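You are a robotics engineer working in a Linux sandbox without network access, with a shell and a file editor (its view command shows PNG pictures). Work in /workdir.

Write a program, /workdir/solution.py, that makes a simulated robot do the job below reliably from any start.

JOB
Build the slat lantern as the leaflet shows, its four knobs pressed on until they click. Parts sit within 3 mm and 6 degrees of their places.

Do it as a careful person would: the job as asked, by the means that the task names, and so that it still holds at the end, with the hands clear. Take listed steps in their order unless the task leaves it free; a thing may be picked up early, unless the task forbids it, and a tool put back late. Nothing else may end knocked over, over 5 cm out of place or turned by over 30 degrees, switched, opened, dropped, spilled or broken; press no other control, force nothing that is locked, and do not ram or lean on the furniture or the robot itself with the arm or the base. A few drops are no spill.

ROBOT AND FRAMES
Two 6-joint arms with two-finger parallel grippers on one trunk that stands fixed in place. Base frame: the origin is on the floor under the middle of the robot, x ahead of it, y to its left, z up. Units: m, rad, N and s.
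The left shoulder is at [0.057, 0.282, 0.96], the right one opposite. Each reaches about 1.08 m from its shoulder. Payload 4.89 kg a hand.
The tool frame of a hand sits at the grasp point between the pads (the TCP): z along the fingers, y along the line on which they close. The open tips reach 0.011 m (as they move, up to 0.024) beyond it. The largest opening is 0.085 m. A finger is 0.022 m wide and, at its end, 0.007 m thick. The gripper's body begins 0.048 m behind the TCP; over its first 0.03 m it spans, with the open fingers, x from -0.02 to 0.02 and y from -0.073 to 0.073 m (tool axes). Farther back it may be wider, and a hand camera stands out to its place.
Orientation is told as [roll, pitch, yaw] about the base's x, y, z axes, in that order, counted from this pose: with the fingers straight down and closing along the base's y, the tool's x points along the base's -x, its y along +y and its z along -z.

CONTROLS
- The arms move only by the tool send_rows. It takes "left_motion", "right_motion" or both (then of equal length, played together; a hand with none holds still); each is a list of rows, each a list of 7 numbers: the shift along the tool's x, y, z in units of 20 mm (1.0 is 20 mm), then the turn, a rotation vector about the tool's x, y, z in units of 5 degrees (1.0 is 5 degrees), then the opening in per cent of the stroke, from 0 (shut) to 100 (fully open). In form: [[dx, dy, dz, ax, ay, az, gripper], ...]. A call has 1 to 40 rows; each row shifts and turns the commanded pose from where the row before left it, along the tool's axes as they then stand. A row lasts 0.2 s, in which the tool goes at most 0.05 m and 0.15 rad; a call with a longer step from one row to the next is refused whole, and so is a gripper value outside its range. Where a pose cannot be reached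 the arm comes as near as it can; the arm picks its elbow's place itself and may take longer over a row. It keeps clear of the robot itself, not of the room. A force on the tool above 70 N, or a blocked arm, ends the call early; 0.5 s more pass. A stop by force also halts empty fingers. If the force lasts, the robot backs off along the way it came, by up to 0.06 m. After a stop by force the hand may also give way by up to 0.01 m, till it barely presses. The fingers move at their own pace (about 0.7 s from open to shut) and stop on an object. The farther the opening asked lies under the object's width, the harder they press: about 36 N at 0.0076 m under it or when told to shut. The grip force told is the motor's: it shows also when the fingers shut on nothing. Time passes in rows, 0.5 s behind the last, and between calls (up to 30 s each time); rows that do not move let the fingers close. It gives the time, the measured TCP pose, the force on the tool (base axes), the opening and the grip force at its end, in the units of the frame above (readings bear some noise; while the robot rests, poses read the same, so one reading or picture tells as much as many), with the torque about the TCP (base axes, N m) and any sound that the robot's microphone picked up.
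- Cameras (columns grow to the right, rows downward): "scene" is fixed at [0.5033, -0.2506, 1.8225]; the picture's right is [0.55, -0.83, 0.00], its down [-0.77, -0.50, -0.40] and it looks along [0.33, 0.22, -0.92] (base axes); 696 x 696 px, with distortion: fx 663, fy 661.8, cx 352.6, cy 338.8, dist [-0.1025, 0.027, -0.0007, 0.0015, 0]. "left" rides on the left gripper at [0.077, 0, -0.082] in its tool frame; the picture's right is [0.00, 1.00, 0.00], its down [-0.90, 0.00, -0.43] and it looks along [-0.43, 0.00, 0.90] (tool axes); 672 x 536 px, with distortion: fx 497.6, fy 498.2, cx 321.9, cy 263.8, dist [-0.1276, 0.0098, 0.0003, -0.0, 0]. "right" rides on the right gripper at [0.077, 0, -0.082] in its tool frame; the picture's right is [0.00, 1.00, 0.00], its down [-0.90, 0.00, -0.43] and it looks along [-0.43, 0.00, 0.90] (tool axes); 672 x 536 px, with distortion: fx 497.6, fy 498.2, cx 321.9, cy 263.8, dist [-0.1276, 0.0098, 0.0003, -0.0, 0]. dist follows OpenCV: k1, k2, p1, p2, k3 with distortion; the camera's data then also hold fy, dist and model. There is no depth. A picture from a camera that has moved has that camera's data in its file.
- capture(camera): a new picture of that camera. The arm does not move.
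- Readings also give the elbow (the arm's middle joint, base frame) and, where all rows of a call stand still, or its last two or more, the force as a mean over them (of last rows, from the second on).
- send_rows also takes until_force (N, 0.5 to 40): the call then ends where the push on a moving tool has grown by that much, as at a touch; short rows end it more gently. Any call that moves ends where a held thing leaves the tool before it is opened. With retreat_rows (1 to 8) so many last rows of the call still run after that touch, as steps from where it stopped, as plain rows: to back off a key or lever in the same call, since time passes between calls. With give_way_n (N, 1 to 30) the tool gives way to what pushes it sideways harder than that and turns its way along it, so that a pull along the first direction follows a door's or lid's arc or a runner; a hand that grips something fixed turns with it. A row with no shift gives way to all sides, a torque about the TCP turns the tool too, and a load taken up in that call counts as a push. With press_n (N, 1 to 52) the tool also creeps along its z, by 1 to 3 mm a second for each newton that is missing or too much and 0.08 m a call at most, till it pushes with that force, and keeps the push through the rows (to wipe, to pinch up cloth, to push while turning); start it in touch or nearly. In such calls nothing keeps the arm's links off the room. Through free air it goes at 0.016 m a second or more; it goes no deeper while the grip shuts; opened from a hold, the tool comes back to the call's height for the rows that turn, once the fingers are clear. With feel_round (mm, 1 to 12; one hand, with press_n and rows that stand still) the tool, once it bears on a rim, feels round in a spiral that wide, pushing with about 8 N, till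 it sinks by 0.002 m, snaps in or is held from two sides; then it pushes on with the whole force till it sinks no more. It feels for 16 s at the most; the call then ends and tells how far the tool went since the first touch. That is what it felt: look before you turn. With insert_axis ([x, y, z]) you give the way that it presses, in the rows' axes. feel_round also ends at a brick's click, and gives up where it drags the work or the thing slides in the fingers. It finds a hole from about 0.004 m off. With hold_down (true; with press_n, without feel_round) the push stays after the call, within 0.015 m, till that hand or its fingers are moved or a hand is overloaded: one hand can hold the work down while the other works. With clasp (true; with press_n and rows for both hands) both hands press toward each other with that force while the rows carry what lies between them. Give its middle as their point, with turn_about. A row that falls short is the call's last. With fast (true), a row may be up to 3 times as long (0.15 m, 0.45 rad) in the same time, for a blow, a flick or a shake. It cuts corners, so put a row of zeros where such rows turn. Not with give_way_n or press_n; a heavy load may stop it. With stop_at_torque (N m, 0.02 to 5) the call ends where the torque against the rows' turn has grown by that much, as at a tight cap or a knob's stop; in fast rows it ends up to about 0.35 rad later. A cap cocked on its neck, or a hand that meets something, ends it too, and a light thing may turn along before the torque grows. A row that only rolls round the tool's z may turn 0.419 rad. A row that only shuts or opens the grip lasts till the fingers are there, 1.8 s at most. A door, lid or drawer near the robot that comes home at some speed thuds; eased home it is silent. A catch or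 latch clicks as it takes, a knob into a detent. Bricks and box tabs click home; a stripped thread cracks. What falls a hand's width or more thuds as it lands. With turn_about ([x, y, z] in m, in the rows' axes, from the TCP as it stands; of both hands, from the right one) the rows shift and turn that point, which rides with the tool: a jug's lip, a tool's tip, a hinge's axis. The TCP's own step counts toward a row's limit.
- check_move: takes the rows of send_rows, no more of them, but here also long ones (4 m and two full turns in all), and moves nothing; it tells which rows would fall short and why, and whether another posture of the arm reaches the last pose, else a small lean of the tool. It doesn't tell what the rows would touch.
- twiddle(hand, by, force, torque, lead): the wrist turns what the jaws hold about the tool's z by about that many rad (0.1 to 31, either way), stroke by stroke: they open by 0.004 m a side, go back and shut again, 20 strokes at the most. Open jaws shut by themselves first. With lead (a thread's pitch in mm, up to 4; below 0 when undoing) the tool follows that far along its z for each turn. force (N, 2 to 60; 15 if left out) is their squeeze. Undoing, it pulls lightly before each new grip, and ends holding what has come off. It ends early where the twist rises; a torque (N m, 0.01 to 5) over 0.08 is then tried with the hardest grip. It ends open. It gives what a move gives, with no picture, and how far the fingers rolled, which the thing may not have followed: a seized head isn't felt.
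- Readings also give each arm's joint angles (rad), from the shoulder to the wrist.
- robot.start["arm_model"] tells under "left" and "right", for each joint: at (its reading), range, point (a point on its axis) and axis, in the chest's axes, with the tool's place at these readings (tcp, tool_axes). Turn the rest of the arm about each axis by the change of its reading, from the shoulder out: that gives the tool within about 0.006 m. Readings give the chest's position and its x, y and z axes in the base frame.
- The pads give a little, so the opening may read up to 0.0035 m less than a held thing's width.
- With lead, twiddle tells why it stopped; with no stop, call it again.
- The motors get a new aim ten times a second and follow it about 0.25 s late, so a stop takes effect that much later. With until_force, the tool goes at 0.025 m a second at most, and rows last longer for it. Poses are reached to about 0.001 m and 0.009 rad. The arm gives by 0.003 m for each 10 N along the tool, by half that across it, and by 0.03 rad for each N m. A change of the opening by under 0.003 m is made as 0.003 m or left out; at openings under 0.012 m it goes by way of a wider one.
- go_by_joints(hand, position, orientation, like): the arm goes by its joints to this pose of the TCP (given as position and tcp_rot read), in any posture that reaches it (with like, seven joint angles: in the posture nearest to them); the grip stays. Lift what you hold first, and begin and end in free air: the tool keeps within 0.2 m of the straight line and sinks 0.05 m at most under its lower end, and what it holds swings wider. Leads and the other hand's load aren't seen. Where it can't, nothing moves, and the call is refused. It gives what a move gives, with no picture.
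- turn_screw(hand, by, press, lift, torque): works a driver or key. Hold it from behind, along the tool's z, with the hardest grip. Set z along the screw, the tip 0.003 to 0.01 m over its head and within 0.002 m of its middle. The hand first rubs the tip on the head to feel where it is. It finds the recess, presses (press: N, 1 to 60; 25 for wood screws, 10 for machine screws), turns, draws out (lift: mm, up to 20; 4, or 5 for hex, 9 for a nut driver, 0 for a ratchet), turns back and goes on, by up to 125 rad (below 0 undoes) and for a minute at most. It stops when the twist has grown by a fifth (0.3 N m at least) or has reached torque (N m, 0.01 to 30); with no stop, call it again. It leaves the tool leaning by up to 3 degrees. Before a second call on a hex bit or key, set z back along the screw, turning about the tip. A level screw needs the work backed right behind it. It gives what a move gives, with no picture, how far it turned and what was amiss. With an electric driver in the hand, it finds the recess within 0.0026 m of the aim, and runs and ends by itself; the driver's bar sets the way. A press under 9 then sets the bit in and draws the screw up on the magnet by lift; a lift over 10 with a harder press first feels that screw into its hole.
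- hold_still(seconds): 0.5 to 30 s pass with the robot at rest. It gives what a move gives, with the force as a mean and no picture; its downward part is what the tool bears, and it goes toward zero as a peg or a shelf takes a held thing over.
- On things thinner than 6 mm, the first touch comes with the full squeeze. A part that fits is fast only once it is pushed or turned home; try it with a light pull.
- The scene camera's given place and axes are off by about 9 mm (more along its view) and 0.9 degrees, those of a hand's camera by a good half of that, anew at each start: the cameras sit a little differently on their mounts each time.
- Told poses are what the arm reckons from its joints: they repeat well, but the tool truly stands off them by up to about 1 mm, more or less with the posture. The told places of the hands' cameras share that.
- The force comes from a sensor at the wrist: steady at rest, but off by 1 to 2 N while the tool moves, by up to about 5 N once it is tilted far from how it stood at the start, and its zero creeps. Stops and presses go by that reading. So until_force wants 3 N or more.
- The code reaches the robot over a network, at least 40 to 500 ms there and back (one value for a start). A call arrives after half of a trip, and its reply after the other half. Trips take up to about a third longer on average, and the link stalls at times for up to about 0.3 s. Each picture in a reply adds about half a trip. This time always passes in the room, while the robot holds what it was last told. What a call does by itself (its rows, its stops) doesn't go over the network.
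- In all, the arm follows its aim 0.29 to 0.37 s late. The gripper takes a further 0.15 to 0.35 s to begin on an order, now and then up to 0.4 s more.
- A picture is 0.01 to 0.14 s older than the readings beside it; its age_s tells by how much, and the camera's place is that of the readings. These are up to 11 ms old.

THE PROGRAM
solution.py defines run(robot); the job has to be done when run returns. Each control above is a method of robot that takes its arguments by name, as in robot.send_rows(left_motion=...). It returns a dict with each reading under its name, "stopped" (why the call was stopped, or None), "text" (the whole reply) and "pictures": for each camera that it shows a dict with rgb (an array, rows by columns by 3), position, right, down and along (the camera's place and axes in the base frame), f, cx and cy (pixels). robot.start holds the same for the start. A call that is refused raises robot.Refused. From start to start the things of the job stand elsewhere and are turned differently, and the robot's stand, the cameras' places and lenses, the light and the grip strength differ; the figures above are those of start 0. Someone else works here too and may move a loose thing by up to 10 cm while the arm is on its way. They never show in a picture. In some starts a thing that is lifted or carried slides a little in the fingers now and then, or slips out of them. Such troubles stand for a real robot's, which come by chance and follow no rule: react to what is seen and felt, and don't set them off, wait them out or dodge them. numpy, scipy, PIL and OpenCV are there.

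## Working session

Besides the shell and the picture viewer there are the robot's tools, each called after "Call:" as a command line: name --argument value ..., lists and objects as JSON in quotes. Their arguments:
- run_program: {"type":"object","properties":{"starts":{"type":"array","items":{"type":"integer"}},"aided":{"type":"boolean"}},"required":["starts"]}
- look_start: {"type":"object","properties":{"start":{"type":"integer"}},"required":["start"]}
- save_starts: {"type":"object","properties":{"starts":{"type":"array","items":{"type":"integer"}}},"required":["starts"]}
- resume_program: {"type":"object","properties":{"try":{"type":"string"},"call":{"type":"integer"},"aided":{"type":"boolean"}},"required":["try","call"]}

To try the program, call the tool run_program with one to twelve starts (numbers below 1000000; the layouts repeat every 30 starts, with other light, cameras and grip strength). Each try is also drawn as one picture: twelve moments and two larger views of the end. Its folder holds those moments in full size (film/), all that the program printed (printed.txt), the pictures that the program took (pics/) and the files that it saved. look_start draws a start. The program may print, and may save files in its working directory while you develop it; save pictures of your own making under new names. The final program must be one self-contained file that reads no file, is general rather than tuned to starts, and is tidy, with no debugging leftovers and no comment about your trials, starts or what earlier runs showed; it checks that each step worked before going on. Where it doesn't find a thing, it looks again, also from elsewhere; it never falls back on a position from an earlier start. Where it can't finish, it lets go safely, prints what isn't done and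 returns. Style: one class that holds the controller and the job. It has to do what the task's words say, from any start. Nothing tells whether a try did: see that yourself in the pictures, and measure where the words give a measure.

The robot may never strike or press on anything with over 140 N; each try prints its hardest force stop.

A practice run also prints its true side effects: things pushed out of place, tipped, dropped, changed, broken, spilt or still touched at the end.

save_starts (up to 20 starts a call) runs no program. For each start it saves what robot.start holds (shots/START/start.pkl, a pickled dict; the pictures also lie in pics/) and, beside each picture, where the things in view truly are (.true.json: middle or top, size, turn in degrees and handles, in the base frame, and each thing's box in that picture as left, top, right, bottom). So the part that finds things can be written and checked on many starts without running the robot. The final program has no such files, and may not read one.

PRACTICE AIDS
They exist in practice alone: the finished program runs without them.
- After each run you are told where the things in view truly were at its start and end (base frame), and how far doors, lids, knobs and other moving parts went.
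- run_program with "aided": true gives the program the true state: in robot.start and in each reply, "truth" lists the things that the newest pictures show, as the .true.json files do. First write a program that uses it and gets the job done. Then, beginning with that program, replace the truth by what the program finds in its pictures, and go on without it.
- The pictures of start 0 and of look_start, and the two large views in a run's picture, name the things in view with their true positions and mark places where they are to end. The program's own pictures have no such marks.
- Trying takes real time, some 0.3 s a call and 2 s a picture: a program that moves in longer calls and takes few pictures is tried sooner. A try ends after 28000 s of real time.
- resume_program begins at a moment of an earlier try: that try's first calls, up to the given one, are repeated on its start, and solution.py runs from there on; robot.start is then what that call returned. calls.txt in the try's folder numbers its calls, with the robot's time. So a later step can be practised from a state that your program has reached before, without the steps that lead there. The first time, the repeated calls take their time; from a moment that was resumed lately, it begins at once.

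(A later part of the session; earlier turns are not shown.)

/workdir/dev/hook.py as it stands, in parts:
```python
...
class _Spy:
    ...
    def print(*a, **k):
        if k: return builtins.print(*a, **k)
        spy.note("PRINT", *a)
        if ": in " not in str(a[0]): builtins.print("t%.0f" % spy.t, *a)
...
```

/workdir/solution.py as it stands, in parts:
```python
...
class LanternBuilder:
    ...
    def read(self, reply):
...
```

View /workdir/tmp/a.png

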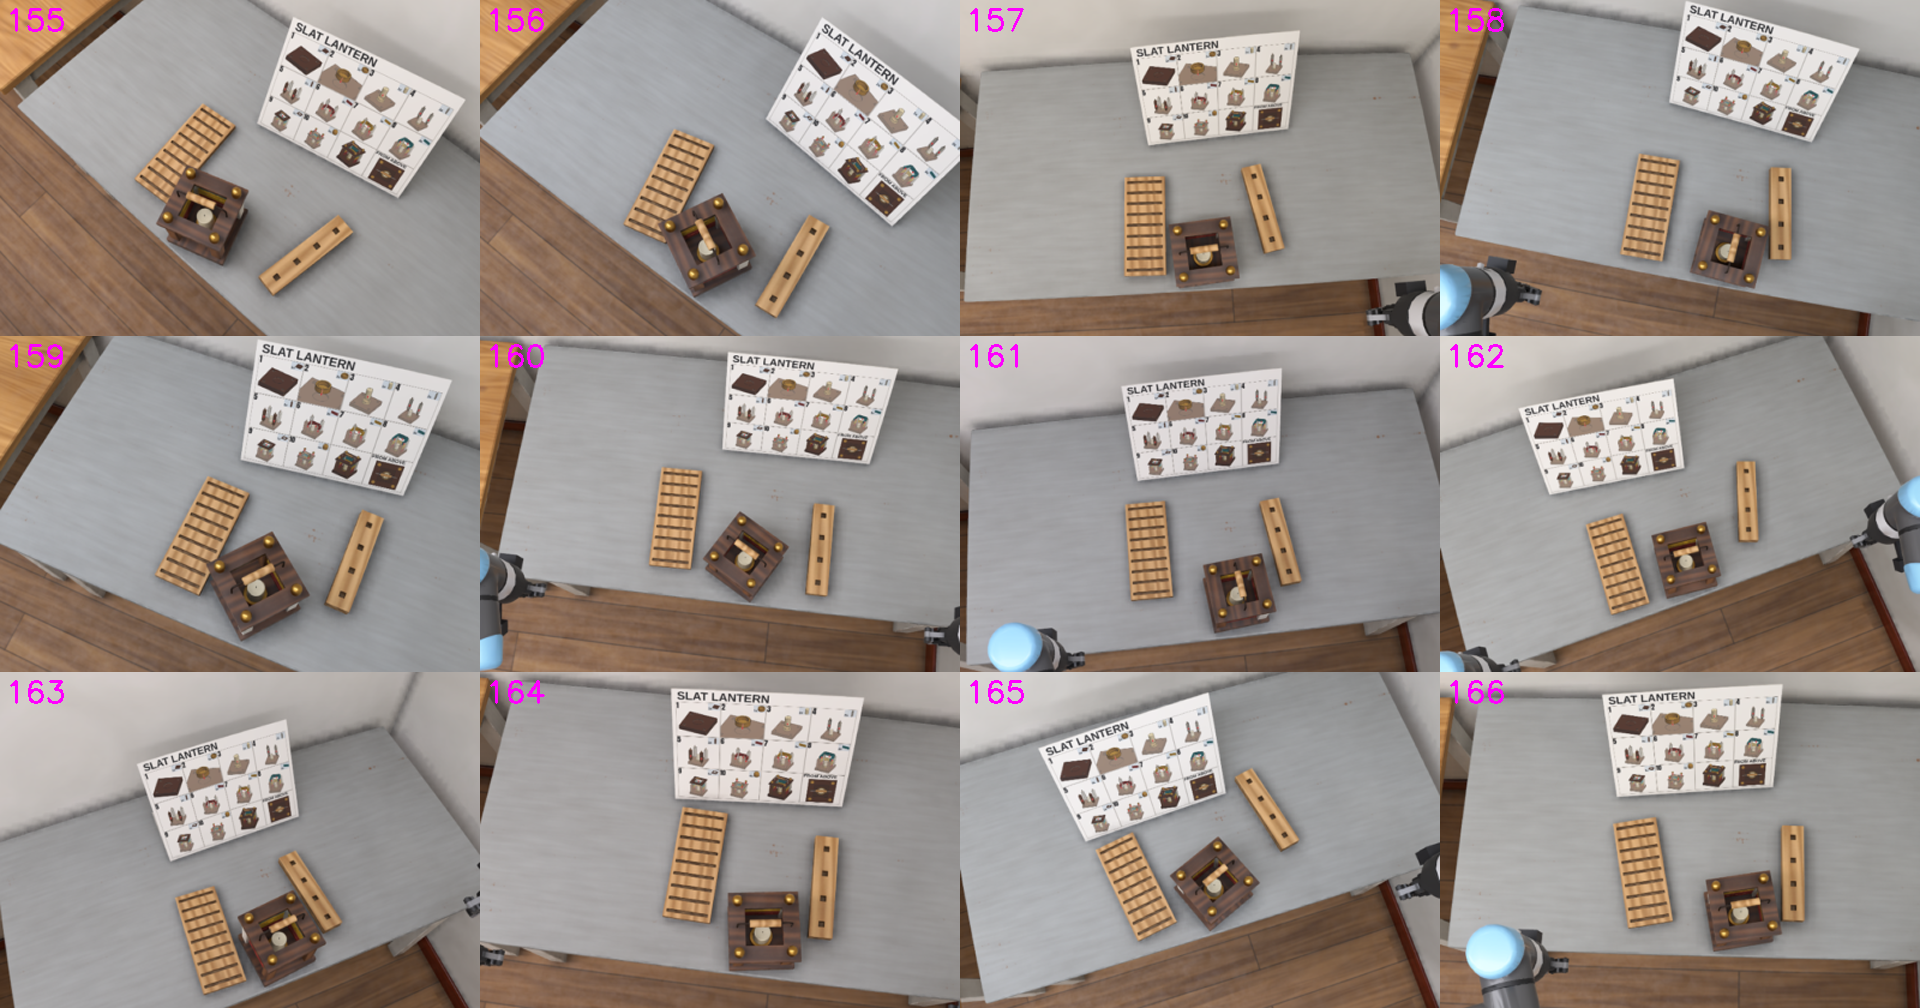

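View /workdir/tmp/b.png

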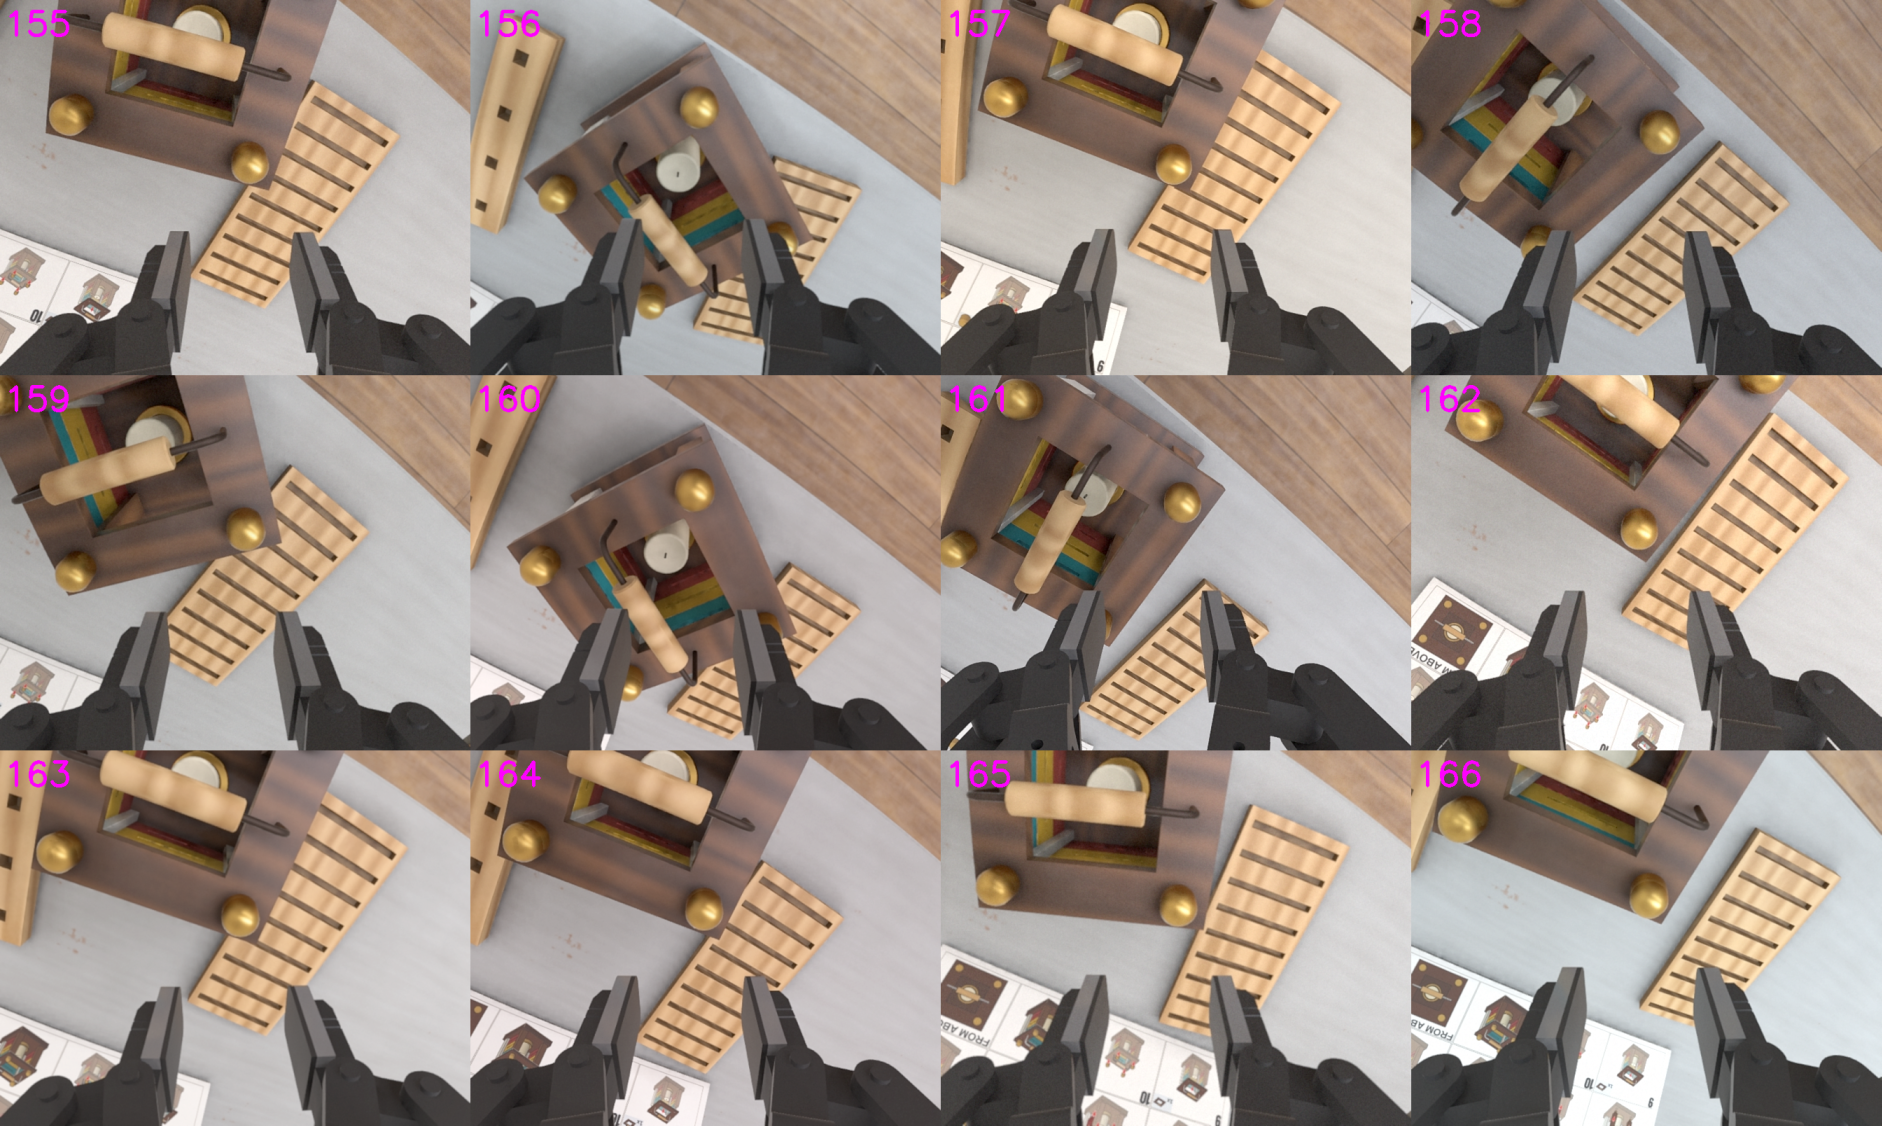

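```bash
cd /workdir; grep -nE "open\(|pickle|truth|DEV|TODO|imwrite|imread|start [0-9]|\brun [0-9]" solution.py; grep -nE "^(import|from|class) " solution.py; sed -n 1,14p solution.py; python - <<'EOF'
import ast,re
s=open('solution.py').read(); t=ast.parse(s)
names=[n.name for n in ast.walk(t) if isinstance(n,ast.FunctionDef)]+[x.id for n in t.body if isinstance(n,ast.Assign) for g in n.targets for x in ast.walk(g) if isinstance(x,ast.Name)]
print('unused',[n for n in names if len(re.findall(r'\b'+n+r'\b',s))<2], 'longest',max(map(len,s.splitlines())))
EOF
```

```text
2:import functools
3:import itertools
4:from types import SimpleNamespace as Record
6:import cv2
7:import numpy as np
8:from scipy.spatial.transform import Rotation
1343:class LanternBuilder:
"""Builds the slat lantern with two arms, guided by the hand cameras and by touch."""
import functools
import itertools
from types import SimpleNamespace as Record

import cv2
import numpy as np
from scipy.spatial.transform import Rotation

MM = 0.001
DEG = np.pi / 180
X, Y, Z = np.eye(3)


unused ['run', '__init__'] longest 120
```

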